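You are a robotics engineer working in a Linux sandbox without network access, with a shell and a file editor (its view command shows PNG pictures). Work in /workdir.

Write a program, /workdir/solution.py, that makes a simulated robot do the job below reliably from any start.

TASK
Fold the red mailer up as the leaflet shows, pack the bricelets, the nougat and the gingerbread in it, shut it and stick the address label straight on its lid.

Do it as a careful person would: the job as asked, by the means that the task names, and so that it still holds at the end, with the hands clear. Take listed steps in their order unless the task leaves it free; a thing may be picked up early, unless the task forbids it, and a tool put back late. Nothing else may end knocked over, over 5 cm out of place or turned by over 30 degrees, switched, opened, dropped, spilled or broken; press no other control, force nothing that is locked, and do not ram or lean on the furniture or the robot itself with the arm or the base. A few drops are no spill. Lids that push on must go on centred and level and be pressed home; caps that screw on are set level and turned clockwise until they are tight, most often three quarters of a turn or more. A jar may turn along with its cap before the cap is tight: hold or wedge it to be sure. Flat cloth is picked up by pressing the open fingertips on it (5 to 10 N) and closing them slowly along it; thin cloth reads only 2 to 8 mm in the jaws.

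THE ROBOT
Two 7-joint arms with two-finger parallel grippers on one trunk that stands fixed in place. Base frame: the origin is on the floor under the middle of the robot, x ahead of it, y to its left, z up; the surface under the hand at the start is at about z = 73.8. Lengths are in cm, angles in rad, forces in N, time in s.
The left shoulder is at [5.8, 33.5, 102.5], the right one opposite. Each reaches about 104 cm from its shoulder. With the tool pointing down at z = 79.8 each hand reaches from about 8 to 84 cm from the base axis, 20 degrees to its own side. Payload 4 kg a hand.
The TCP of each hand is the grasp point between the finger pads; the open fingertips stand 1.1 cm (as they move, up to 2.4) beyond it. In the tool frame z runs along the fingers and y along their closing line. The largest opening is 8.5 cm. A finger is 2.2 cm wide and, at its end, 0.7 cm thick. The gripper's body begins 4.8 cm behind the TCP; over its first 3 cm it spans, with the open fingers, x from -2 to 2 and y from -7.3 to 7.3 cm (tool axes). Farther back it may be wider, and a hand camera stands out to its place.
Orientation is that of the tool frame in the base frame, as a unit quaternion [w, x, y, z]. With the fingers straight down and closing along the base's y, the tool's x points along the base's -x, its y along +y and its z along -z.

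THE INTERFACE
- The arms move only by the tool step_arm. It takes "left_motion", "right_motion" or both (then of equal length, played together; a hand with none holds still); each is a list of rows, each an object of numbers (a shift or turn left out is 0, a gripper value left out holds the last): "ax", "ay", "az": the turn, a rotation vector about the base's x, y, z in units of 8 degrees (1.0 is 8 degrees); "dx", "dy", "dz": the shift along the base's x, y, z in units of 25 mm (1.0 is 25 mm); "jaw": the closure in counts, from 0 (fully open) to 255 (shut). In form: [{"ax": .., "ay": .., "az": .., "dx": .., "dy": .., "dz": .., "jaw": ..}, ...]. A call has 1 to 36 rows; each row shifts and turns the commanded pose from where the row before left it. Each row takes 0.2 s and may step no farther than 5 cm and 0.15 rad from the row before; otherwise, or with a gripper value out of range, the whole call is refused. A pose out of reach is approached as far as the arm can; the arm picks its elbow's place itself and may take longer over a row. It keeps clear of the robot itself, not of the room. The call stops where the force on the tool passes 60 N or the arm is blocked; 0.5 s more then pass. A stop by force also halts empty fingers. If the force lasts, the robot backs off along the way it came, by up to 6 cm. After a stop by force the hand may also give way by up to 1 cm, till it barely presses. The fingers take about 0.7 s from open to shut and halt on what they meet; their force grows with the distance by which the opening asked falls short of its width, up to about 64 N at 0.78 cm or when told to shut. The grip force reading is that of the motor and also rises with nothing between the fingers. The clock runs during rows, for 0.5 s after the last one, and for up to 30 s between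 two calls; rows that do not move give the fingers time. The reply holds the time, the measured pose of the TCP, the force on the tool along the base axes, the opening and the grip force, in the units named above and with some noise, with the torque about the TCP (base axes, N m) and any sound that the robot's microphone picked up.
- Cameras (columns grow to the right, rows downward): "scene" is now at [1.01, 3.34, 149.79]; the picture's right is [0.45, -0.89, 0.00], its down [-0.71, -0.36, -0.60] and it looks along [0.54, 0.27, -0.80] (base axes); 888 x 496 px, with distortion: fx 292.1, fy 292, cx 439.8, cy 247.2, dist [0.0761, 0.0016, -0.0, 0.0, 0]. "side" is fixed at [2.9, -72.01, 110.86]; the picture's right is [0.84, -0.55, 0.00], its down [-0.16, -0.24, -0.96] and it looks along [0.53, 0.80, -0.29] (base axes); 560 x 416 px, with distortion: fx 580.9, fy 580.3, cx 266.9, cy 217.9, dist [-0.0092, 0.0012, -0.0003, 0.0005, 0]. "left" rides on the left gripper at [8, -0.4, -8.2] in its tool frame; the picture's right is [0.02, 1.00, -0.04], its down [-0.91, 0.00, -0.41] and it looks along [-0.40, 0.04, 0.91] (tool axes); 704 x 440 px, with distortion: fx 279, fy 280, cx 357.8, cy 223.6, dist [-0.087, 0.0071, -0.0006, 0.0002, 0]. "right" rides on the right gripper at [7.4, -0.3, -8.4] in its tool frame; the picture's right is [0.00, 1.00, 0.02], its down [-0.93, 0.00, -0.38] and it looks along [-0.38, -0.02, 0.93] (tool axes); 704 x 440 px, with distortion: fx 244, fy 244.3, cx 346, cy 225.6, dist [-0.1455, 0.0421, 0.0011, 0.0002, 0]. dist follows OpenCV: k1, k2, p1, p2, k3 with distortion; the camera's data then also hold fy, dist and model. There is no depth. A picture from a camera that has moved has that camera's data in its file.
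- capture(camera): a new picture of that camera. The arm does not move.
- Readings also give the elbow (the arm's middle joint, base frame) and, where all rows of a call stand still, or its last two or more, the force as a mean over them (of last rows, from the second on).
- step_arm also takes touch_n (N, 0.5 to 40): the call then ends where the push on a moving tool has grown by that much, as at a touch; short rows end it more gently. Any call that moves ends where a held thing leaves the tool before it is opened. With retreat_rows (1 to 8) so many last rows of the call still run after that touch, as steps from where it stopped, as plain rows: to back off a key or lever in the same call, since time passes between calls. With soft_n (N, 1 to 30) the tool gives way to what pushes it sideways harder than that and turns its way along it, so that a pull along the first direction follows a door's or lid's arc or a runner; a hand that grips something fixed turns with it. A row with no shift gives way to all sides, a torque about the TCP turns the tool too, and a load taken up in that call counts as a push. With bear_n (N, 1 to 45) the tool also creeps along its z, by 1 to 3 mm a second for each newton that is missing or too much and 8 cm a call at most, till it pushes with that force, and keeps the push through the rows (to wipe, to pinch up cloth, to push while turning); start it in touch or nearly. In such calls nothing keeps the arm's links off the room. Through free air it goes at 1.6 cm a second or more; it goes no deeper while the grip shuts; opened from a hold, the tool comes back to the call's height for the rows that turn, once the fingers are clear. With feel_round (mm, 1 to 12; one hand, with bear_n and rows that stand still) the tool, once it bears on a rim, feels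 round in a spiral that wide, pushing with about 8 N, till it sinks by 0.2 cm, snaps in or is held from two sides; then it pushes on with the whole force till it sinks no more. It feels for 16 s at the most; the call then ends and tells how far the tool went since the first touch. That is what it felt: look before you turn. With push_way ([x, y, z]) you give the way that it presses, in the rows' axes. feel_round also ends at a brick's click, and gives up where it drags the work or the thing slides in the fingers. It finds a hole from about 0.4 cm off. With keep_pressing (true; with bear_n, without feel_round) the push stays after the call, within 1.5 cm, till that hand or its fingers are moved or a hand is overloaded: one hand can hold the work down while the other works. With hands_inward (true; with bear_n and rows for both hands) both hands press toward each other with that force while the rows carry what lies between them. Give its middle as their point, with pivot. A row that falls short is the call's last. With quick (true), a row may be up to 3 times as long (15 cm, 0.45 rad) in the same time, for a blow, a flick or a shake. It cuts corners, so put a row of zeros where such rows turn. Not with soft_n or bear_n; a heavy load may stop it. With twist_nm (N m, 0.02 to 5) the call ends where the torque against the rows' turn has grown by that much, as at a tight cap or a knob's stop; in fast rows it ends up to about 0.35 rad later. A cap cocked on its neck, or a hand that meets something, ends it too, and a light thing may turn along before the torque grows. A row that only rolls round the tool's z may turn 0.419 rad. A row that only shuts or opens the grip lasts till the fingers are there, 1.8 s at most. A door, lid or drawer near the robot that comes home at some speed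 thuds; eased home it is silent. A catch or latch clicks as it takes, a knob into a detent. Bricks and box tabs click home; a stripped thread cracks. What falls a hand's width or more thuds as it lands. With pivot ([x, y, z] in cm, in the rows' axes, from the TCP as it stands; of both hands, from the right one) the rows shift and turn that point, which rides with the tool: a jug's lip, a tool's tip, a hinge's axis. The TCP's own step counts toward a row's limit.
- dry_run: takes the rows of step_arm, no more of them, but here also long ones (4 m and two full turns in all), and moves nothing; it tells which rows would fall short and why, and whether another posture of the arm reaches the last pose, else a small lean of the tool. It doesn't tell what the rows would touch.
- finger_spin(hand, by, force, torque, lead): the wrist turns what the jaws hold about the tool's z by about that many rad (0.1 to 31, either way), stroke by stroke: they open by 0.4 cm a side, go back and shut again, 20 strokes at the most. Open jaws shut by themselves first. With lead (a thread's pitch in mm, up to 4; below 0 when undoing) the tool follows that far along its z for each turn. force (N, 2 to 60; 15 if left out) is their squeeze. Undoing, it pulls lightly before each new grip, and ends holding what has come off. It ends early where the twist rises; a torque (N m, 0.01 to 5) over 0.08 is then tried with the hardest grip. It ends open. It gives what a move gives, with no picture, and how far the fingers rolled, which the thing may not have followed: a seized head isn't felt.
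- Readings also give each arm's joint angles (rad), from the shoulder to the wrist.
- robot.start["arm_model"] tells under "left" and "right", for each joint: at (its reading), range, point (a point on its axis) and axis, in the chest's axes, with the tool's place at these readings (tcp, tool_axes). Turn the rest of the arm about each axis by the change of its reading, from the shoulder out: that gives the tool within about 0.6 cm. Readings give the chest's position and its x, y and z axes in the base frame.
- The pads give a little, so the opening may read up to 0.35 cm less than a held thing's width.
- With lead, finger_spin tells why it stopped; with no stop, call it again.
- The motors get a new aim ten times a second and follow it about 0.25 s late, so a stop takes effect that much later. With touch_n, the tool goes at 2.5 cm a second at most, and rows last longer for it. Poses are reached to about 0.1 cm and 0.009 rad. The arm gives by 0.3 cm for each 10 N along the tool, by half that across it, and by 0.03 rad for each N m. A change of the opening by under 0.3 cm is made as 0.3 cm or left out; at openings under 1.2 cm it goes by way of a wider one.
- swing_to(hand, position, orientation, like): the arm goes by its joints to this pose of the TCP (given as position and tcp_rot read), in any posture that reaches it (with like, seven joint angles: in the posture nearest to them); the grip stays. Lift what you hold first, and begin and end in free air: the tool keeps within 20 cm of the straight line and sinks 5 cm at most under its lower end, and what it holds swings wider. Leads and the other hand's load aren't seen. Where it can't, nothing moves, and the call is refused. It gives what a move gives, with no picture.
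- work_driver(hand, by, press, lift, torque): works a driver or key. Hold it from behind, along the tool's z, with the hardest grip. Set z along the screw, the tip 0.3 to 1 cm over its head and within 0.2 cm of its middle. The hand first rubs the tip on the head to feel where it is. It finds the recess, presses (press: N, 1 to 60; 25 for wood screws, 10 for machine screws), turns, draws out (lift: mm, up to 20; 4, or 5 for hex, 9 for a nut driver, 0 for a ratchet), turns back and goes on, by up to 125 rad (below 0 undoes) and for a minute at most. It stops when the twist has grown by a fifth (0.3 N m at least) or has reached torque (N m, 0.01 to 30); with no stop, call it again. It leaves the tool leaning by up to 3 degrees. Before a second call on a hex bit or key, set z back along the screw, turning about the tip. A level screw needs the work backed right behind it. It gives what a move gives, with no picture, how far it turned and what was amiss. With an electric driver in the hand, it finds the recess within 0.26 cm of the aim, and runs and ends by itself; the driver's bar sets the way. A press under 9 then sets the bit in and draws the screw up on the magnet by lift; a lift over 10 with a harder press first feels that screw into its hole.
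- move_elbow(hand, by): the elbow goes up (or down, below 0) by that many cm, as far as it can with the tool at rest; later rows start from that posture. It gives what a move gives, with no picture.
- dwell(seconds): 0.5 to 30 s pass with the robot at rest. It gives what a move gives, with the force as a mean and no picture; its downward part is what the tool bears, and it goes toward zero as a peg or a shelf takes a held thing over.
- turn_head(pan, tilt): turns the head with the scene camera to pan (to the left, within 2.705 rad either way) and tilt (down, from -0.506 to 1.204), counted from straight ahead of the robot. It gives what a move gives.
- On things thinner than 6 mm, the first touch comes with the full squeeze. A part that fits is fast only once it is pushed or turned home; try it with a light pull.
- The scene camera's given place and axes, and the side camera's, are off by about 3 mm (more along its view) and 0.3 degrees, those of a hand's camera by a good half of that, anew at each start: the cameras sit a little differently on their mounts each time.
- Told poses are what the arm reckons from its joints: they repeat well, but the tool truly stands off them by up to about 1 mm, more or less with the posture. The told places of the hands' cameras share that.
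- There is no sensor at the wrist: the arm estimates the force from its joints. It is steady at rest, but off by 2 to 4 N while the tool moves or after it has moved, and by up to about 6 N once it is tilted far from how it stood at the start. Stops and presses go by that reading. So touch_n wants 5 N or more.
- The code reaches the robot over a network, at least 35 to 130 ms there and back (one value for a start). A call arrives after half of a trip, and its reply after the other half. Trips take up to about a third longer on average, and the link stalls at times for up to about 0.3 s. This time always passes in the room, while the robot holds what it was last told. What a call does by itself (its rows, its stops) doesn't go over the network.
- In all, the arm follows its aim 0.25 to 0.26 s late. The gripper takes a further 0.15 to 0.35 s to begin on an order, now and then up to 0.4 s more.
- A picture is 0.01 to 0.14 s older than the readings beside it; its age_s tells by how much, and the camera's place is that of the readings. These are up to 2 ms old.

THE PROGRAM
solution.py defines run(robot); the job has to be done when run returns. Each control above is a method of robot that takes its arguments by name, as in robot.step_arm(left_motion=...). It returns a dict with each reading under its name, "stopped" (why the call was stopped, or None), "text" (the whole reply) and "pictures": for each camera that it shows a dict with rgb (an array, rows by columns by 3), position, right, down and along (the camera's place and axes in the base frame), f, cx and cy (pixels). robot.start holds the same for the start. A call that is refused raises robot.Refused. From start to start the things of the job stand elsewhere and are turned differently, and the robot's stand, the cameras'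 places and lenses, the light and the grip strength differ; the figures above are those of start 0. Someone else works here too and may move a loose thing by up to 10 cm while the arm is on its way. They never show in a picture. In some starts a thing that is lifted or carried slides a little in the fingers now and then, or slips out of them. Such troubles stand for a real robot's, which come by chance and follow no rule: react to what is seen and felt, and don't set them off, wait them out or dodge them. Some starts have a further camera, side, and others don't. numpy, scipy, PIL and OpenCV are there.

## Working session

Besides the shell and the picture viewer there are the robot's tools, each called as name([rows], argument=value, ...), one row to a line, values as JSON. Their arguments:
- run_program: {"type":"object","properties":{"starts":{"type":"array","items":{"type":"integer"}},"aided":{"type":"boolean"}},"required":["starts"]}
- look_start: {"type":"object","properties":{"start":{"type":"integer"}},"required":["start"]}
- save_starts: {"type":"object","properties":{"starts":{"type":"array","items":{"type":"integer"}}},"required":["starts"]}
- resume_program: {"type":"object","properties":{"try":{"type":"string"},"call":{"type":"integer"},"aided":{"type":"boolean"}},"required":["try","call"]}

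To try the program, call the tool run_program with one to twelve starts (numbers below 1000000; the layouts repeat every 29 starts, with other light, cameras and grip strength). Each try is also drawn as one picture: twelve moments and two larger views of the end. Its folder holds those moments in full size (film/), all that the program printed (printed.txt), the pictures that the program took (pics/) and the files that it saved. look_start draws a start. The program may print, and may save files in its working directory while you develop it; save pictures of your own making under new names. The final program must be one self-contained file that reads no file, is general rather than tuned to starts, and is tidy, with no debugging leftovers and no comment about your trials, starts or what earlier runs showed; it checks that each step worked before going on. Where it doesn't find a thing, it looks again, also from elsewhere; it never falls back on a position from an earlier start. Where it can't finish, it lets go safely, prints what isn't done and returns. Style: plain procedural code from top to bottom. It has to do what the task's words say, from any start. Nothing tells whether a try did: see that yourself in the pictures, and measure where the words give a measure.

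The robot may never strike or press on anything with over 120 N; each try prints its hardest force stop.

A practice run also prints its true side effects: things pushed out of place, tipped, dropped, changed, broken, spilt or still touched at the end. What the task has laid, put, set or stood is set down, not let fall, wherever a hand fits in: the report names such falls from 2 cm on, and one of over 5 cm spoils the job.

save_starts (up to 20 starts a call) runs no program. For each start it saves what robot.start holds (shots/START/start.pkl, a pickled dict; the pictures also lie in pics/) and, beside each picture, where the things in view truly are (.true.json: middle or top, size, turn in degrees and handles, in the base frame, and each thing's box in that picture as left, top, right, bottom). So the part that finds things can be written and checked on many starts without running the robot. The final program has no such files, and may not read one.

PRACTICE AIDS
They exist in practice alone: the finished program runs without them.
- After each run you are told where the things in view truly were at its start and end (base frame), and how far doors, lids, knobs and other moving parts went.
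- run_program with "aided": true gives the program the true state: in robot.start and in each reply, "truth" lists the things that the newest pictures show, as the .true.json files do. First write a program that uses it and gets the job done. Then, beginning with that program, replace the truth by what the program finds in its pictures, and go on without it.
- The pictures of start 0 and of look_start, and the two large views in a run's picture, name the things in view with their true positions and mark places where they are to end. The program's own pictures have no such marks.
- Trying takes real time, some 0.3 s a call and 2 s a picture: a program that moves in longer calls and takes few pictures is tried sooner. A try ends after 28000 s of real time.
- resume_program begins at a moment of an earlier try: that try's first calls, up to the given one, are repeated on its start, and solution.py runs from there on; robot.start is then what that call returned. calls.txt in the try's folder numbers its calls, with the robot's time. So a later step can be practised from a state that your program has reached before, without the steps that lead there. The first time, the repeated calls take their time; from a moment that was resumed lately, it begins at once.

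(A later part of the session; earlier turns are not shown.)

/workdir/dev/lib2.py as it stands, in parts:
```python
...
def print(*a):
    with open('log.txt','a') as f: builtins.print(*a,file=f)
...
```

```bash
cd /workdir && for s in 46 93 9 36; do f=runs/068_start$s/log.txt; echo "== $s $(grep FMAX $f) $(grep FIRST $f | cut -d' ' -f3- | tr '\n' ' ')"; grep -E "^EXP.*C" $f; done; grep -h ^AIR runs/068_start46/log.txt runs/068_start93/log.txt | sed -E 's/\/[0-9.]+//g'; python3 - <<'E'
import glob,collections,re,numpy as np
for s in (46,93,9,36):
    D=collections.defaultdict(list); Lf=collections.defaultdict(list)
    for l in open(f'/workdir/runs/068_start{s}/log.txt'):
        if l.startswith('EXP') and 'C' not in l:
            p=l.split(); (g1,f1),(g2,f2)=[map(float,re.sub('[CL]','',x).split('/')) for x in p[7:9]]
            D[float(p[4]),float(p[5])].append(f1)
            if f1>2: Lf[p[6]].append(f2<0.5*f1)
    print(s,'lost at lift',{k:(sum(v),len(v)) for k,v in Lf.items()})
    for d in (0.15,0.22,0.29,0.36): print('  d',d,*[f"s{x}:{'-'.join(f'{q:.0f}' for q in np.percentile(D[d,x],[0,50,100]))}" for x in (-0.08,-0.02,0.04,0.14,0.22) if D[d,x]])
E
```

```text
== 46 FMAX 0.00/75.5 5.24 5.12/20.3 4.20 4.09/19.2 5.38 5.27/17.9 
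EXP n 57 4.07 0.14 0.14 g 3.75/60.0 3.75/0.1C
EXP g 49 5.28 0.36 0.14 g 6.11/0.0C 6.08/0.1
== 93 FMAX 0.00/19.0 5.21 5.21/1.4 3.87 3.74/5.2 5.63 5.60/1.5 
== 9 FMAX 0.00/49.4 5.22 5.11/9.6 4.15 4.00/12.3 5.10 5.00/11.1 
EXP n 30 3.90 0.15 -0.02 g 3.92/0.0C 3.92/0.1
EXP g 43 5.00 0.22 0.04 g 5.00/0.1C 5.00/0.0
== 36 FMAX 0.00/48.8 5.20 5.08/13.2 3.92 3.76/13.1 5.40 5.32/15.4 
EXP b 21 5.00 0.36 0.04 k 4.96/0.0C 4.96/0.0
EXP n 51 3.61 0.44 0.22 g 3.44/4.6C 2.96/33.5
AIR 5>4.99 4.9>4.99 4.8>4.68 4.7>4.71 4.6>4.71 4.5>4.40 4.4>4.40
AIR 5.5>5.49 5.3>5.49 5.3>5.49 5.3>5.49 5.1>5.08 5.1>5.08 5.3>5.39 5.3>5.39
AIR 6>6.01 (5.4, 5.5)>5.36 5.5>5.36 5.6>5.67 5.7>5.67
AIR 6.5>6.48 (5.9, 6.1)>6.20 6.1>6.17 6.1>6.20
AIR 5>4.97 4.9>4.97 4.8>4.97 4.7>4.69 4.6>4.69 4.5>4.69 4.4>4.38
AIR 5.5>5.49 5.3>5.49 5.3>5.49 5.3>5.49 5.1>5.08 5.1>5.08 5.3>5.35 5.3>5.35
AIR 6>5.95 (5.4, 5.5)>5.35 5.5>5.35 5.6>5.67 5.7>5.67
AIR 6.5>6.47 (5.9, 6.1)>6.16 6.1>6.16 6.1>6.16
46 lost at lift {'g': (6, 78), 'k': (0, 65)}
  d 0.15 s-0.08:10-13-21 s-0.02:2-12-20 s0.04:12-12-19
  d 0.22 s-0.08:11-16-21 s-0.02:14-17-25 s0.04:13-15-22 s0.22:13-17-20
  d 0.29 s-0.08:0-18-21 s-0.02:2-18-28 s0.04:5-23-27
  d 0.36 s-0.08:0-0-3 s-0.02:0-22-28 s0.04:2-16-26 s0.14:13-20-24
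93 lost at lift {'g': (16, 70), 'k': (2, 62)}
  d 0.15 s-0.08:2-4-6 s-0.02:2-5-6 s0.04:3-4-6
  d 0.22 s-0.08:0-5-6 s-0.02:1-5-6 s0.04:1-5-6 s0.22:6-7-8
  d 0.29 s-0.08:0-3-7 s-0.02:1-6-7 s0.04:1-6-7
  d 0.36 s-0.08:0-0-0 s-0.02:0-1-7 s0.04:0-1-2 s0.14:3-4-9
9 lost at lift {'g': (8, 62), 'k': (0, 66)}
  d 0.15 s-0.08:6-8-9 s-0.02:6-8-10 s0.04:6-8-10
  d 0.22 s-0.08:10-10-12 s-0.02:8-10-15 s0.04:8-10-12 s0.22:8-10-12
  d 0.29 s-0.08:0-14-16 s-0.02:11-14-16 s0.04:12-14-17
  d 0.36 s-0.08:0-15-19 s-0.02:16-17-19 s0.04:16-18-19
36 lost at lift {'g': (1, 60), 'k': (0, 61)}
  d 0.15 s-0.08:6-7-9 s-0.02:5-8-14 s0.04:6-9-9
  d 0.22 s-0.08:0-9-11 s-0.02:8-10-12 s0.04:6-9-11 s0.22:10-11-11
  d 0.29 s-0.08:0-13-14 s-0.02:10-13-15 s0.04:10-13-15
  d 0.36 s-0.08:0-0-14 s-0.02:0-15-20 s0.04:14-18-18 s0.14:14-15-17
```

```bash
cd /workdir && ls src dev && cat src/e_cartons.py && cat src/x_exp.py && cat dev/mk
```

```text
dev:
B
L
col.py
col2.py
ed.py
ev.py
fake.py
fake2.py
fz
grips
h.py
lat.py
lg
lib0.py
lib1.py
lib2.py
lifts
lock.py
mk
mont.py
pre_label.py
pre_lid.py
rect.py
run.py
sides
sim.py
st1.py
st2.py
st3.py
summ.py
tr.py
worlds.pkl
x_exp.py
x_exp060.py
x_exp063.py
x_exp067.py
x_exp_065.py
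x_label.py

src:
a_base.py
b_vision.py
c_find.py
d_prep.py
e_cartons.py
f_fold.py
g_lid.py
h_label.py
x_exp.py
y_run.py
z_dev.py
# ---------------------------------------------------------------- the cartons

GRIP_HEIGHT = 0.45


def over_carton(carton, height, opening, back=0.0):
    """The right hand with its jaws across a carton and its fingertips at that height over the table."""
    yaw = wrap(carton["yaw"], 180)
    tool = frame(-UP, (cos(yaw), sin(yaw), 0))
    tcp = vec(carton["x"], carton["y"], state.table + height + finger_length(min(carton["width"], opening)))
    return tcp - back * tool[:, 0], tool, opening


def holding():
    return grip_force(RIGHT) > 0.5


def find_again(name):
    go(RIGHT, home(RIGHT))
    state.cartons[name] = look_round(lambda view: spot_carton(name, view), name)


def distance_to_others(name):
    return distance_to([rectangle(carton)[0] for other, carton in state.cartons.items() if other != name])


def push_clear(name, distance):
    """Pushes a carton lengthwise off or away from its neighbours."""
    carton, from_mailer = state.cartons[name], distance_to(mailer(state.box))

    def room(way):
        finger = shifted(carton, (-way * (carton["length"] / 2 + 1.8), 0, 0), length=2.2, width=2.7)
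        goal = shifted(carton, (way * 9, 0, 0))
        free = distance(finger) > 0 and on_table(rectangle(goal)[0]).all() and min(from_mailer(finger), from_mailer(goal)) > 2
        return free, distance({**goal, "length": 2.2, "width": carton["width"] + 4})

    way = max(SIDES, key=room)
    first, last = [shifted(carton, (way * (u - carton["length"] / 2), 0, 0)) for u in (-1.8, 7.9)]
    go(RIGHT, over_carton(first, 8, 0), over_carton(first, 3.5, 0))
    if not go(RIGHT, over_carton(first, 0.5, 0), touch_n=8):
        go(RIGHT, over_carton(last, 0.5, 0), step=0.8)
    go(RIGHT, here(RIGHT, (0, 0, 9)))
    find_again(name)


def gauge(name, carton):
    """Nudges a carton to and fro between the jaws: its play there tells its width better than its edges do."""
    opening, offsets = carton["width"] + 0.7, []
    go(RIGHT, here(RIGHT, opening=opening))
    for way in SIDES:
        go(RIGHT, over_carton(shifted(carton, (0, 0.85 * way, 0)), GRIP_HEIGHT, opening), step=0.4)
        seen = measure_carton(name, look(RIGHT)[0], shifted(carton, (0, 0.5 * way, 0)))
        offsets.append(local(seen, pose(RIGHT)[0])[1])
    play = np.clip(offsets[1] - offsets[0], 0.35, 0.9)
    state.widths[name] = max(gap(RIGHT) - play, state.widths.get(name, 0))
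    return shifted(carton, (0, 0.85 - play / 2, 0), width=state.widths[name])


def squeeze(carton):
    """Shuts the jaws just enough to hold a soft carton, a little more once the cartons prove stiff.

    The last opening asked is about the one at which the jaws halt, so that they do not drive on from there.
    """
    for width in carton["width"] - vec(0, 0.22, 0.44):
        opening = width - np.interp(state.borne, [7, 13], [0.32, 0.39])
        go(RIGHT, over_carton(carton, GRIP_HEIGHT + 0.06, opening + 0.55))
        go(RIGHT, here(RIGHT, -0.03 * UP, opening), here(RIGHT, -0.06 * UP, width - 0.14))
        wait(0.5)
        if grip_force(RIGHT) > 1.2:
            break
    state.borne = max(state.borne, grip_force(RIGHT))
    return gap(RIGHT) - 0.03


def pick(name):
    """Takes a carton gently by its long sides and lifts it a little."""
    for _ in range(7):
        carton = state.cartons[name]
        go(RIGHT, over_carton(carton, 11, OPEN, 6))
        seen = spot_carton(name, look(RIGHT)[0])
        if seen["fit"] < 0.6:
            find_again(name)
            continue
        state.cartons[name] = seen
        if apart(seen, carton) > 2:
            continue
        opening, distance = seen["width"] + 1.4, distance_to_others(name)
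        if distance({**seen, "length": 2.2, "width": opening + 2}) == 0:
            push_clear(name, distance)
            continue
        go(RIGHT, over_carton(seen, 3.5, opening))
        again = measure_carton(name, look(RIGHT)[0], seen)
        if again["fit"] > 0.4 and apart(again, seen) < 0.7 and not go(RIGHT, over_carton(seen, GRIP_HEIGHT, opening), touch_n=8):
            seen = gauge(name, seen)
            go(RIGHT, over_carton(seen, 3, squeeze(seen)), step=1.5)
            if holding():
                return seen
        go(RIGHT, here(RIGHT, opening=opening))
        go(RIGHT, here(RIGHT, (0, 0, 9)))
    raise Trouble(f"the {name} could not be picked up")


def set_aside(name, spot):
    spot = {**spot, "width": pick(name)["width"]}
    grip = state.aim[RIGHT][2]
    go(RIGHT, over_carton(spot, 3, grip), step=2.5)
    if holding():
        go(RIGHT, over_carton(spot, 0.5, grip), touch_n=10)
    go(RIGHT, here(RIGHT, opening=spot["width"] + 1.4))
    go(RIGHT, here(RIGHT, (0, 0, 6)))
    find_again(name)


def pile(layers):
    return CARD + 1.65 * layers


def lay_in(width, layer):
    """Carries the held carton over the side wall and sets it down in the box, whose walls the knuckles only just pass."""
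    tool, steep, grip = down(-90, 0, -0.08), down(-90, 0, -0.25), state.aim[RIGHT][2]
    v, height = ((0.75, 2.15), (0.35, 2.7), (0.1, 4.3))[layer]
    entry = vec(0, 1.45, height + 1.65)
    for waypoint in (at((18, -2, 9.5), tool, grip), at((0, -2, 9.5), tool, grip), at((0, 1.2, 6.5), steep, grip)):
        if holding():
            go(RIGHT, waypoint)
    laid = holding()
    if laid:
        for shift in (0, 0.4, -0.4):
            touched = go(RIGHT, at(entry + shift * Y, steep, grip), at((0, v + shift, height), tool, grip), touch_n=12)
            if not touched or fingertips(RIGHT)[2] < height + 0.6 or shift < 0:
                break
            go(RIGHT, at((0, 1.2, 6.5), steep, grip))
        go(RIGHT, here(RIGHT, opening=width + 0.35))
        go(RIGHT, here(RIGHT, (0, 0, max(0, pile(layer + 1) + 0.7 - fingertips(RIGHT)[2]))), step=0.5)
    go(RIGHT, here(RIGHT, opening=2.5))
    if fingertips(RIGHT)[0] < 9:
        go(RIGHT, at((0, 0, 6.5), tool, 2.5), at((0, -2, 12), tool, 2.5), step=2)
    go(RIGHT, at((6, -2, 12), tool, OPEN))
    return laid


def inside(name, top):
    """Whether the right hand's camera sees a carton's colour in the box."""
    view = look(RIGHT)[0]
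    colour = COLOURS[name](view) + 0.5 if name in COLOURS else -red(view)
    grid = np.stack(np.meshgrid(span(-7, 7, 0.25), span(-4, 4, 0.25), [top]), -1)
    return (seen_at(view, colour, placed(state.box, grid)) > 0).mean() > 0.04


def pack(name):
    """Lays a carton on the pile in the middle of the box, where the wings and the tuck pass it."""
    layer = len(CARTONS) - len(state.cartons)
    for _ in range(5):
        width = pick(name)["width"]
        u, v, _ = fingertips(RIGHT)
        go(RIGHT, here(RIGHT, (max(0, 29 - u) * (v > 0), 0, 0)), at((27, -2, 3.5), down(-90), state.aim[RIGHT][2]))
        locate(OPEN_BOX)
        packed = lay_in(width, layer) or inside(name, pile(layer + 1))
        go(RIGHT, here(RIGHT, (20, 0, 0)))
        if not packed:
            find_again(name)
        if packed or apart(state.cartons[name], state.box) < 7:
            del state.cartons[name]
            return
    raise Trouble(f"the {name} kept slipping")


def make_room():
    import random
    work_at(state.box); rnd = random.Random(5)
    def now(): return f"{gap(RIGHT):.2f}/{grip_force(RIGHT):.1f}" + ('C' if 'crack' in state.readings['text'] else '') + ('L' if 'left the tool' in state.readings['text'] else '')
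    go(RIGHT, here(RIGHT, opening=0)); wait(0.5); _log('FMAX', now())
    for seq in ([5, 4.9, 4.8, 4.7, 4.6, 4.5, 4.4], [5.5, 5.3, 5.3, 5.3, 5.1, 5.1, 5.3, 5.3], [6, (5.4, 5.5), 5.5, 5.6, 5.7], [6.5, (5.9, 6.1), 6.1, 6.1]):
        tr = []
        for g in seq:
            go(RIGHT, *[here(RIGHT, (0, 0, 0.05 * (i + 1)), x) for i, x in enumerate(np.atleast_1d(g))]); tr.append(f"{g}>{now()}")
        _log('AIR', *tr)
    for name in CARTONS:
        try: s = pick(name)
        except Trouble: continue
        first, g0 = now(), gap(RIGHT)
        go(RIGHT, over_carton(s, 0.45, state.aim[RIGHT][2]))
        _log('FIRST', name, f"{s['width']:.2f}", first)
        W = g0; G = [g0]
        def wp(g, h=0.45): return over_carton({**s, 'width': W}, h, g)
        for k in range(60):
            d1 = rnd.choice([0.15, 0.22, 0.29, 0.36])
            s2 = rnd.choice([-0.08, -0.02, 0.04]) if k < 45 else rnd.choice([0.14, 0.22])
            if k >= 45: d1 = rnd.choice([s2, s2 + 0.22])
            lift = rnd.choice('kg'); tr = []
            go(RIGHT, wp(g0 - d1 + 0.6 + 0.15 * (d1 > 0.3), 0.5))
            go(RIGHT, wp(g0 - d1, 0.47), wp(g0 - s2, 0.44)); tr.append(now())
            if grip_force(RIGHT) > 2: G.append(gap(RIGHT))
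            go(RIGHT, wp(g0 - s2 if lift == 'k' else gap(RIGHT) - 0.03, 0.6)); tr.append(now())
            _log('EXP', name[0], k, f"{g0:.2f}", d1, s2, lift, *tr)
            if 'C' in ''.join(tr): break
            g0 = float(np.mean(G[-8:]))
        go(RIGHT, here(RIGHT, opening=W + 1.2)); go(RIGHT, here(RIGHT, (0, 0, 9)))
def holding(): return True


#!/usr/bin/env python3
"""dev/mk [final | TO | TRY FROM [TO]] : builds solution.py"""
import sys,glob,re,base64,zlib,pickle
a=sys.argv[1:]; s=''.join(open(f).read() for f in sorted(glob.glob('/workdir/src/[a-y]_*.py')) if not(a==['final'] and '/x_' in f))
if a!=['final']:
    st,fr,to=None,0,99
    if len(a)==1: to=int(a[0])
    elif a:
        fr=int(a[1]); to=int(a[2]) if len(a)>2 else 99; d=glob.glob(f'/workdir/runs/{a[0]}')[0]; b=open(f'{d}/state{fr}.pkl','rb').read(); st=base64.b64encode(zlib.compress(b)); print('resume',d.split('/')[-1],'call',pickle.loads(b)['n'])
    names=list(dict.fromkeys(re.findall(r'^        \("[^"]+", (\w+)',open('/workdir/src/y_run.py').read(),re.M)))
    s+=f'\n_STATE={st!r}\n_FROM,_TO,_STEPS={fr},{to},{names}\n'+open('/workdir/src/z_dev.py').read()
open('/workdir/solution.py','w').write(s); compile(s,'solution.py','exec')
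```

```bash
cd /workdir && cat src/a_base.py src/y_run.py src/z_dev.py
```

```text
"""Folds the red mailer, packs three cartons into it, shuts it and labels it.

Lengths are in cm and angles in degrees. Most motions are written in the frame of the thing in
work: u to its right, v away from the robot, z up. A side is -1 for left and 1 for right, and names
the hand on that side as well. A waypoint is (TCP position, tool axes, jaw opening) in the base frame.
"""
import re
from contextlib import suppress
from types import SimpleNamespace

import cv2
import numpy as np
from scipy.ndimage import gaussian_filter1d, map_coordinates
from scipy.spatial.transform import Rotation

X, Y, UP = np.eye(3)
LEFT, RIGHT = SIDES = (-1, 1)
HAND = {LEFT: "left", RIGHT: "right"}
OPEN = 8.5
CARD = 0.19
HAND_DOWN = [-0.6, 0.55, -1.25, 1.45, 0.5, 1.5, 2.5]
HAND_LEVEL = [-1.2, 1.3, -0.2, 1.7, -0.9, 1.5, -1.8]

state = SimpleNamespace()


class Trouble(Exception):
    """A step did not work."""


# ---------------------------------------------------------------- geometry

def vec(*values):
    return np.array(values, float)


def unit(v):
    return np.asarray(v, float) / np.linalg.norm(v, axis=-1, keepdims=True)


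def sin(angle):
    return np.sin(np.radians(angle))


def cos(angle):
    return np.cos(np.radians(angle))


def bearing(v):
    return np.degrees(np.arctan2(v[1], v[0]))


def wrap(angle, period=360):
    return (angle + period / 2) % period - period / 2


def span(first, last, step):
    return np.linspace(first, last, int(np.ceil(abs(last - first) / step)) + 1)


def turn(axis, angle):
    return cv2.Rodrigues(unit(axis) * np.radians(angle))[0]


def frame(z, x):
    z = unit(z)
    x = unit(vec(*x) - z * (z @ x))
    return np.stack([x, np.cross(z, x), z], 1)


def down(camera, lean_u=0.0, lean_v=0.0):
    """Tool axes pointing down, the camera at that angle from +v toward +u, the wrist leaning by these slopes."""
    return frame((-lean_u, -lean_v, -1), (sin(camera), cos(camera), 0))


def finger_length(opening):
    """How far the fingertips stand beyond the TCP."""
    return np.sqrt(5.75 ** 2 - (opening / 2 - 0.57) ** 2) - 3.3


def work_at(place):
    """Makes a thing's place the frame of the motions that follow."""
    state.origin = vec(place["x"], place["y"], place["z"])
    state.axes = turn(UP, place["yaw"])


def at(point, tool, opening=0.0, finger=0):
    """The waypoint that puts the fingertips at a point; with finger +-1, the inner edge of that fingertip."""
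    tcp = vec(*point) - tool[:, 2] * finger_length(opening) - finger * tool[:, 1] * opening / 2
    return state.origin + state.axes @ tcp, state.axes @ tool, opening


# ---------------------------------------------------------------- motion

def read(reply):
    state.readings.update(reply)
    state.clicks += reply["text"].count("click")
    return reply


def pose(side):
    w, x, y, z = state.readings[HAND[side] + "_tcp_rot"]
    return vec(*state.readings[HAND[side] + "_position"]), Rotation.from_quat([x, y, z, w]).as_matrix()


def gap(side):
    return state.readings[HAND[side] + "_finger_gap"]


def grip_force(side):
    return state.readings[HAND[side] + "_grip_force"]


def force(side):
    return vec(*state.readings[HAND[side] + "_contact_force"])


def shoulder(side):
    return vec(*state.readings["chest position"]) + vec(5.8, -side * 33.5, 0)


def to_wrist(side, waypoint):
    return waypoint[0] - 31 * waypoint[1][:, 2] - shoulder(side)


def leeway(side, waypoint):
    """How far the wrist stays within the arm's reach."""
    return 23.25 - abs(np.linalg.norm(to_wrist(side, waypoint)) - 48.75)


def within_reach(side, waypoint):
    """The waypoint with the tool leaning about its fingertips as little as the arm needs to get there."""
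    for _ in range(40):
        if leeway(side, waypoint) > 0:
            break
        (tcp, tool, opening), wrist = waypoint, to_wrist(side, waypoint)
        leaning = turn(np.cross(tool[:, 2], wrist), 0.5 if np.linalg.norm(wrist) > 50 else -0.5) @ tool
        waypoint = tcp + (tool - leaning)[:, 2] * finger_length(opening), leaning, opening
    return waypoint


def fingertips(side):
    tcp, tool = pose(side)
    return state.axes.T @ (tcp + tool[:, 2] * finger_length(gap(side)) - state.origin)


def here(side, shift=(0, 0, 0), opening=None):
    tcp, tool, asked = state.aim[side]
    return tcp + state.axes @ vec(*shift), tool, asked if opening is None else opening


def wait(seconds):
    read(state.robot.dwell(seconds=seconds))


def turn_between(a, b):
    return Rotation.from_matrix(b[1] @ a[1].T).as_rotvec()


def blend(side, a, b, part):
    """A waypoint between two others; the wrist rolls the way round that its joint range allows."""
    leans, rolls = [], []
    for _, tool, _ in (a, b):
        across = np.cross(-UP, tool[:, 2])
        size = np.linalg.norm(across)
        leans.append(across / max(size, 1e-9) * np.arctan2(size, -tool[2, 2]))
        roll = bearing(cv2.Rodrigues(-leans[-1])[0] @ tool[:, 0])
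        rolls.append(wrap(roll - 45 * side) + 45 * side)
    roll = rolls[0] + (rolls[1] - rolls[0]) * part
    lean = cv2.Rodrigues(leans[0] + (leans[1] - leans[0]) * part)[0]
    return a[0] + (b[0] - a[0]) * part, lean @ frame(-UP, (cos(roll), sin(roll), 0)), a[2] + (b[2] - a[2]) * part


def row(a, b):
    values = [*(b[0] - a[0]) / 2.5, *np.degrees(turn_between(a, b)) / 8, np.clip(255 * (1 - b[2] / OPEN), 0, 255)]
    return dict(zip(("dx", "dy", "dz", "ax", "ay", "az", "jaw"), map(float, values)))


def subdivide(paths, step, turn_step):
    """Each hand's way in rows, and the row in which each waypoint is reached."""
    ways, ends = {side: [state.aim[side]] for side in paths}, []
    for goals in zip(*[[within_reach(side, goal) for goal in path] for side, path in paths.items()]):
        count = 1
        for side, goal in zip(paths, goals):
            last = ways[side][-1]
            rates = [turn_between(blend(side, last, goal, f), blend(side, last, goal, f + 0.1)) for f in (0, 0.45, 0.9)]
            count = max(count, np.linalg.norm(goal[0] - last[0]) / step,
                        10 * np.linalg.norm(rates, axis=1).max() / turn_step)
        for side, goal in zip(paths, goals):
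            last = ways[side][-1]
            ways[side] += [blend(side, last, goal, f) for f in span(0, 1, 1 / count)[1:]]
        ends.append(len(ways[side]) - 1)
    return ways, ends


def move(paths, step=4.0, turn_step=0.13, **options):
    """Leads one or both hands through their waypoints. Tells whether a touch ended it."""
    ways, ends = subdivide(paths, step, turn_step)
    done = 0
    while done < max(ends, default=0):
        count = min(36, ends[-1] - done)
        rows = {}
        for side, way in ways.items():
            points = [state.aim[side]] + way[done + 1:done + 1 + count]
            rows[HAND[side] + "_motion"] = [row(a, b) for a, b in zip(points, points[1:])]
        reply = read(state.robot.step_arm(**rows, **options))
        stop, short = reply["stopped"] or "", reply["text"].partition("out of reach")[2]
        last_row = re.search(r"row (\d+)", stop + short)
        done += np.clip(int(last_row[1]), 1, count) if last_row else count
        for side, way in ways.items():
            tcp, tool, opening = way[done]
            if stop or short:
                tcp, tool = pose(side)
            elif np.linalg.norm(force(side)) < 4:
                tcp = (tcp + pose(side)[0]) / 2
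            state.aim[side] = tcp, tool, opening
        if stop and "left the tool" not in stop:
            if "touch_n" in options:
                return True
            raise Trouble("the arm was " + stop)
        if short:
            missed = np.searchsorted(ends, done)
            if any(np.linalg.norm(way[ends[missed]][0] - pose(side)[0]) > 3 for side, way in ways.items()):
                raise Trouble("a pose is out of reach")
            return move({side: path[missed + 1:] for side, path in paths.items()}, step, turn_step, **options)
    return False


def go(side, *way, **options):
    return move({side: way}, **options)


def press(side, newtons):
    """Lowers a hand that is about to touch until it bears with that force."""
    for _ in range(10):
        missing = newtons - force(side)[2]
        if missing < 3:
            return
        go(side, here(side, (0, 0, -missing / 30)), step=0.5)
    raise Trouble("the hand finds nothing to press on")


def swing(side, waypoint, posture):
    """Goes to a waypoint by the joints, in about that posture; if need be by way of another one."""
    x, y, z, w = map(float, Rotation.from_matrix(waypoint[1]).as_quat())
    goal = {"hand": HAND[side], "position": waypoint[0].tolist(), "orientation": [w, x, y, z]}
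    for options in ({"like": posture}, {}, {"like": posture}):
        with suppress(state.robot.Refused):
            read(state.robot.swing_to(**goal, **options))
            if options:
                break
    state.aim[side] = (*pose(side), state.aim[side][2])
    if np.linalg.norm(pose(side)[0] - waypoint[0]) > 1:
        raise Trouble(f"the {HAND[side]} arm finds no way")


def shift_elbow(side, upward):
    read(state.robot.move_elbow(hand=HAND[side], by=upward))


def home(side):
    """Where a hand hides nothing on the table from the head's camera."""
    return vec(50, -side * 30, state.table + 32), frame(-UP, -X), OPEN


def swing_home(side):
    swing(side, home(side), HAND_DOWN)


# ---------------------------------------------------------------- the job

def let_go():
    """Opens both hands and lifts them clear."""
    for side in SIDES:
        try:
            state.aim[side] = (*pose(side), gap(side))
            go(side, here(side, opening=min(gap(side) + 2, OPEN)))
            go(side, here(side, (0, 0, max(3, state.table + 25 - pose(side)[0][2]))), step=2)
        except (Trouble, state.robot.Refused) as trouble:
            print(f"The {HAND[side]} hand could not be lifted clear: {trouble}")


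def run(robot):
    state.robot, state.readings, state.mounts, state.aim, state.widths = robot, dict(robot.start), {}, {}, {}
    state.table, state.origin, state.axes, state.clicks, state.borne = 73.8, np.zeros(3), np.eye(3), 0, 0
    steps = [
        ("find the things", survey),
        ("make room", make_room),
        ("raise the front wall", raise_front),
        ("raise the back wall", crease_back),
        ("set the back wall upright", set_back),
        ("build the first side", first_side),
        ("build the second side", second_side),
        ("pack the bricelets", pack, "bricelets"),
        ("pack the nougat", pack, "nougat"),
        ("pack the gingerbread", pack, "gingerbread"),
        ("fold the wings", fold_wings),
        ("fold the tuck", fold_tuck),
        ("shut the lid", shut_lid),
        ("take the label", take_label),
        ("stick the label on", lay_label),
    ]
    for number, (_, step, *arguments) in enumerate(steps):
        try:
            step(*arguments)
        except (Trouble, robot.Refused) as trouble:
            let_go()
            print(f"Stopped: {trouble}. Not done: " + ", ".join(entry[0] for entry in steps[number:]) + ".")
            return
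    let_go()
    print("The mailer is folded, packed, shut and labelled.")


# ================================================================ development wrapper (not part of the final file)
import sys as _sys, pickle as _pk, base64 as _b64, traceback as _tb, zlib as _z
_D = dict(n=0, T={}, step=0, sph={})
np.set_printoptions(precision=2, suppress=True, linewidth=200)
def _log(*a):
    with open('log.txt', 'a') as f: print(*a, file=f)
def _short(n): return ''.join(w[0] for w in n.split()) if ' ' in n else n
def _v(a, k=1): return '(' + ' '.join(f'{x:.{k}f}' for x in a) + ')'
class _Proxy:
    def __init__(s, r): s.r = r; s.start = r.start; s.Refused = r.Refused
    def __getattr__(s, name):
        def call(**kw):
            f = _sys._getframe(1)
            while f.f_code.co_name in ('move', 'go', 'wait', 'swing', 'look', 'shift_elbow', '<listcomp>', '<lambda>'): f = f.f_back
            _D['n'] += 1
            try: r = getattr(s.r, name)(**kw)
            except Exception as e: _log('!REFUSED', name, f.f_code.co_name, f.f_lineno, e); raise
            for t in r.get('truth', []) or []: _D['T'][t['name'].replace('red mailer ', '')] = dict(t, n=_D['n'])
            if name == 'capture':
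                _D['sph'][_D['n']] = robot_spheres(); _pk.dump(_D['sph'], open('spheres.pkl', 'wb')); return r
            state.readings.update(r); _D['moved'] = _D['n']
            hs = [k for k in SIDES if HAND[k] + '_motion' in kw or kw.get('hand') == HAND[k]] or SIDES
            _log(f"#{_D['n']} {f.f_code.co_name}:{f.f_lineno}", *[f"{HAND[k][0].upper()}{_v(fingertips(k))} g{gap(k):.2f}/{r[HAND[k]+'_grip_force']:.1f} F{_v(state.axes.T @ r[HAND[k]+'_contact_force'], 0)}" for k in hs], _truth(_D['n']))
            with open('joints.txt', 'a') as o: print(_D['n'], f.f_code.co_name, *r['left_joint angles'], *r['right_joint angles'], file=o)
            if r['stopped']: _log('!STOP', r['stopped'][:100])
            for l in r['text'].split('\n'):
                if l != 'taken' and not l.startswith(('t:', 'left_', 'right_', 'chest', 'head pan', 'stopped in row')) and 'joints allow' not in l:
                    _log('!TEXT', l[:250], *([r['left_joint angles'], r['right_joint angles']] if 'reach' in l else []))
            return r
        return call
def _truth(since):
    m = _D['T'].get('red mailer')
    if not m or m['n'] < since: return ''
    return f"| {_v(state.axes.T @ (vec(*m['centre']) - state.origin))} {wrap(m['yaw'] - bearing(state.axes[:, 0])):.0f} t{m['tilt']} " + ' '.join(f"{_short(n)}={t['now']:.0f}" for n, t in sorted(_D['T'].items()) if 'now' in t and abs(t['now']) > 1.5 and t['n'] >= since)
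def _show(p, keys=None): return ' '.join(f"{k if isinstance(k, str) else k[0] + str(k[1])}={p[k]:.{2 if k in ('x','y','z','fit','width') else 1}f}" for k in (keys or p) if k in p and (keys or p[k]))
def _wrap(name, after):
    f = globals()[name]
    def g(*a, **k):
        r = f(*a, **k); after(r, *a, **k); return r
    globals()[name] = g
def _thing(n, p, off=0):
    t = _D['T'].get(n)
    return f"| err {_v(placed(p, (0, off, 0)) - t['centre'])} {wrap(p['yaw'] - t['yaw'], 180):.1f} {t['size']} t{t['tilt']}" if t and t['n'] > _D.get('moved', 0) else ''
_wrap('locate', lambda r, creases=None, *a, **k: _log('=box', _show(state.box, ['x', 'y', 'yaw', *(creases or {}), 'fit']), _truth(_D.get('moved', 0))))
_wrap('measure_carton', lambda r, n, *a: _log('=' + n, _show(r), _thing(n, r)))
_wrap('measure_label', lambda r, *a, **k: _log('=label', _show(r, ['x','y','yaw','length','width','fit']), _thing('address label', r, BAND / 2)))
_wrap('find_edge', lambda r, *a: _log('=edge', _show(r)))
_wrap('calibrate', lambda r: _log('=cal', _show(state.box, ['x', 'y', 'z', 'yaw', 'fit']), (_D['T'].get('red mailer') or {}).get('centre')))
_wrap('choose_places', lambda r: _log('=places', _show(state.overhang), _show(state.bench)))
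_wrap('match_outline', lambda r, v, c, sh, *a: r['fit'] <= 0.6 and sh is mailer and _log('!lowfit', _show(r)))
def _step(name):
    f = globals()[name]
    def g(*a):
        if _sys._getframe(1).f_code.co_name != 'run': return f(*a)
        i = _D['step']; _D['step'] += 1
        if i < _FROM or i > _TO: return
        if i == _FROM and _STATE:
            d = _pk.loads(_z.decompress(_b64.b64decode(_STATE))); _D['n'] = d.pop('n'); d['readings'].update(state.readings); vars(state).update(d)
        d = {k: v for k, v in vars(state).items() if k != 'robot'}; d['readings'] = {k: v for k, v in d['readings'].items() if k not in ('pictures', 'truth')}
        _pk.dump(dict(d, n=_D['n']), open(f'state{i}.pkl', 'wb'))
        _log(f"STEP {i} {name} {a} call {_D['n']} t {state.readings['t']}", state.readings['left_joint angles'], state.readings['right_joint angles'])
        try: f(*a)
        except Exception: _log('!FAIL', _tb.format_exc()[-700:]); raise
    globals()[name] = g
for _n in _STEPS: _step(_n)
_run = run
def run(robot):
    _run(_Proxy(robot))
```

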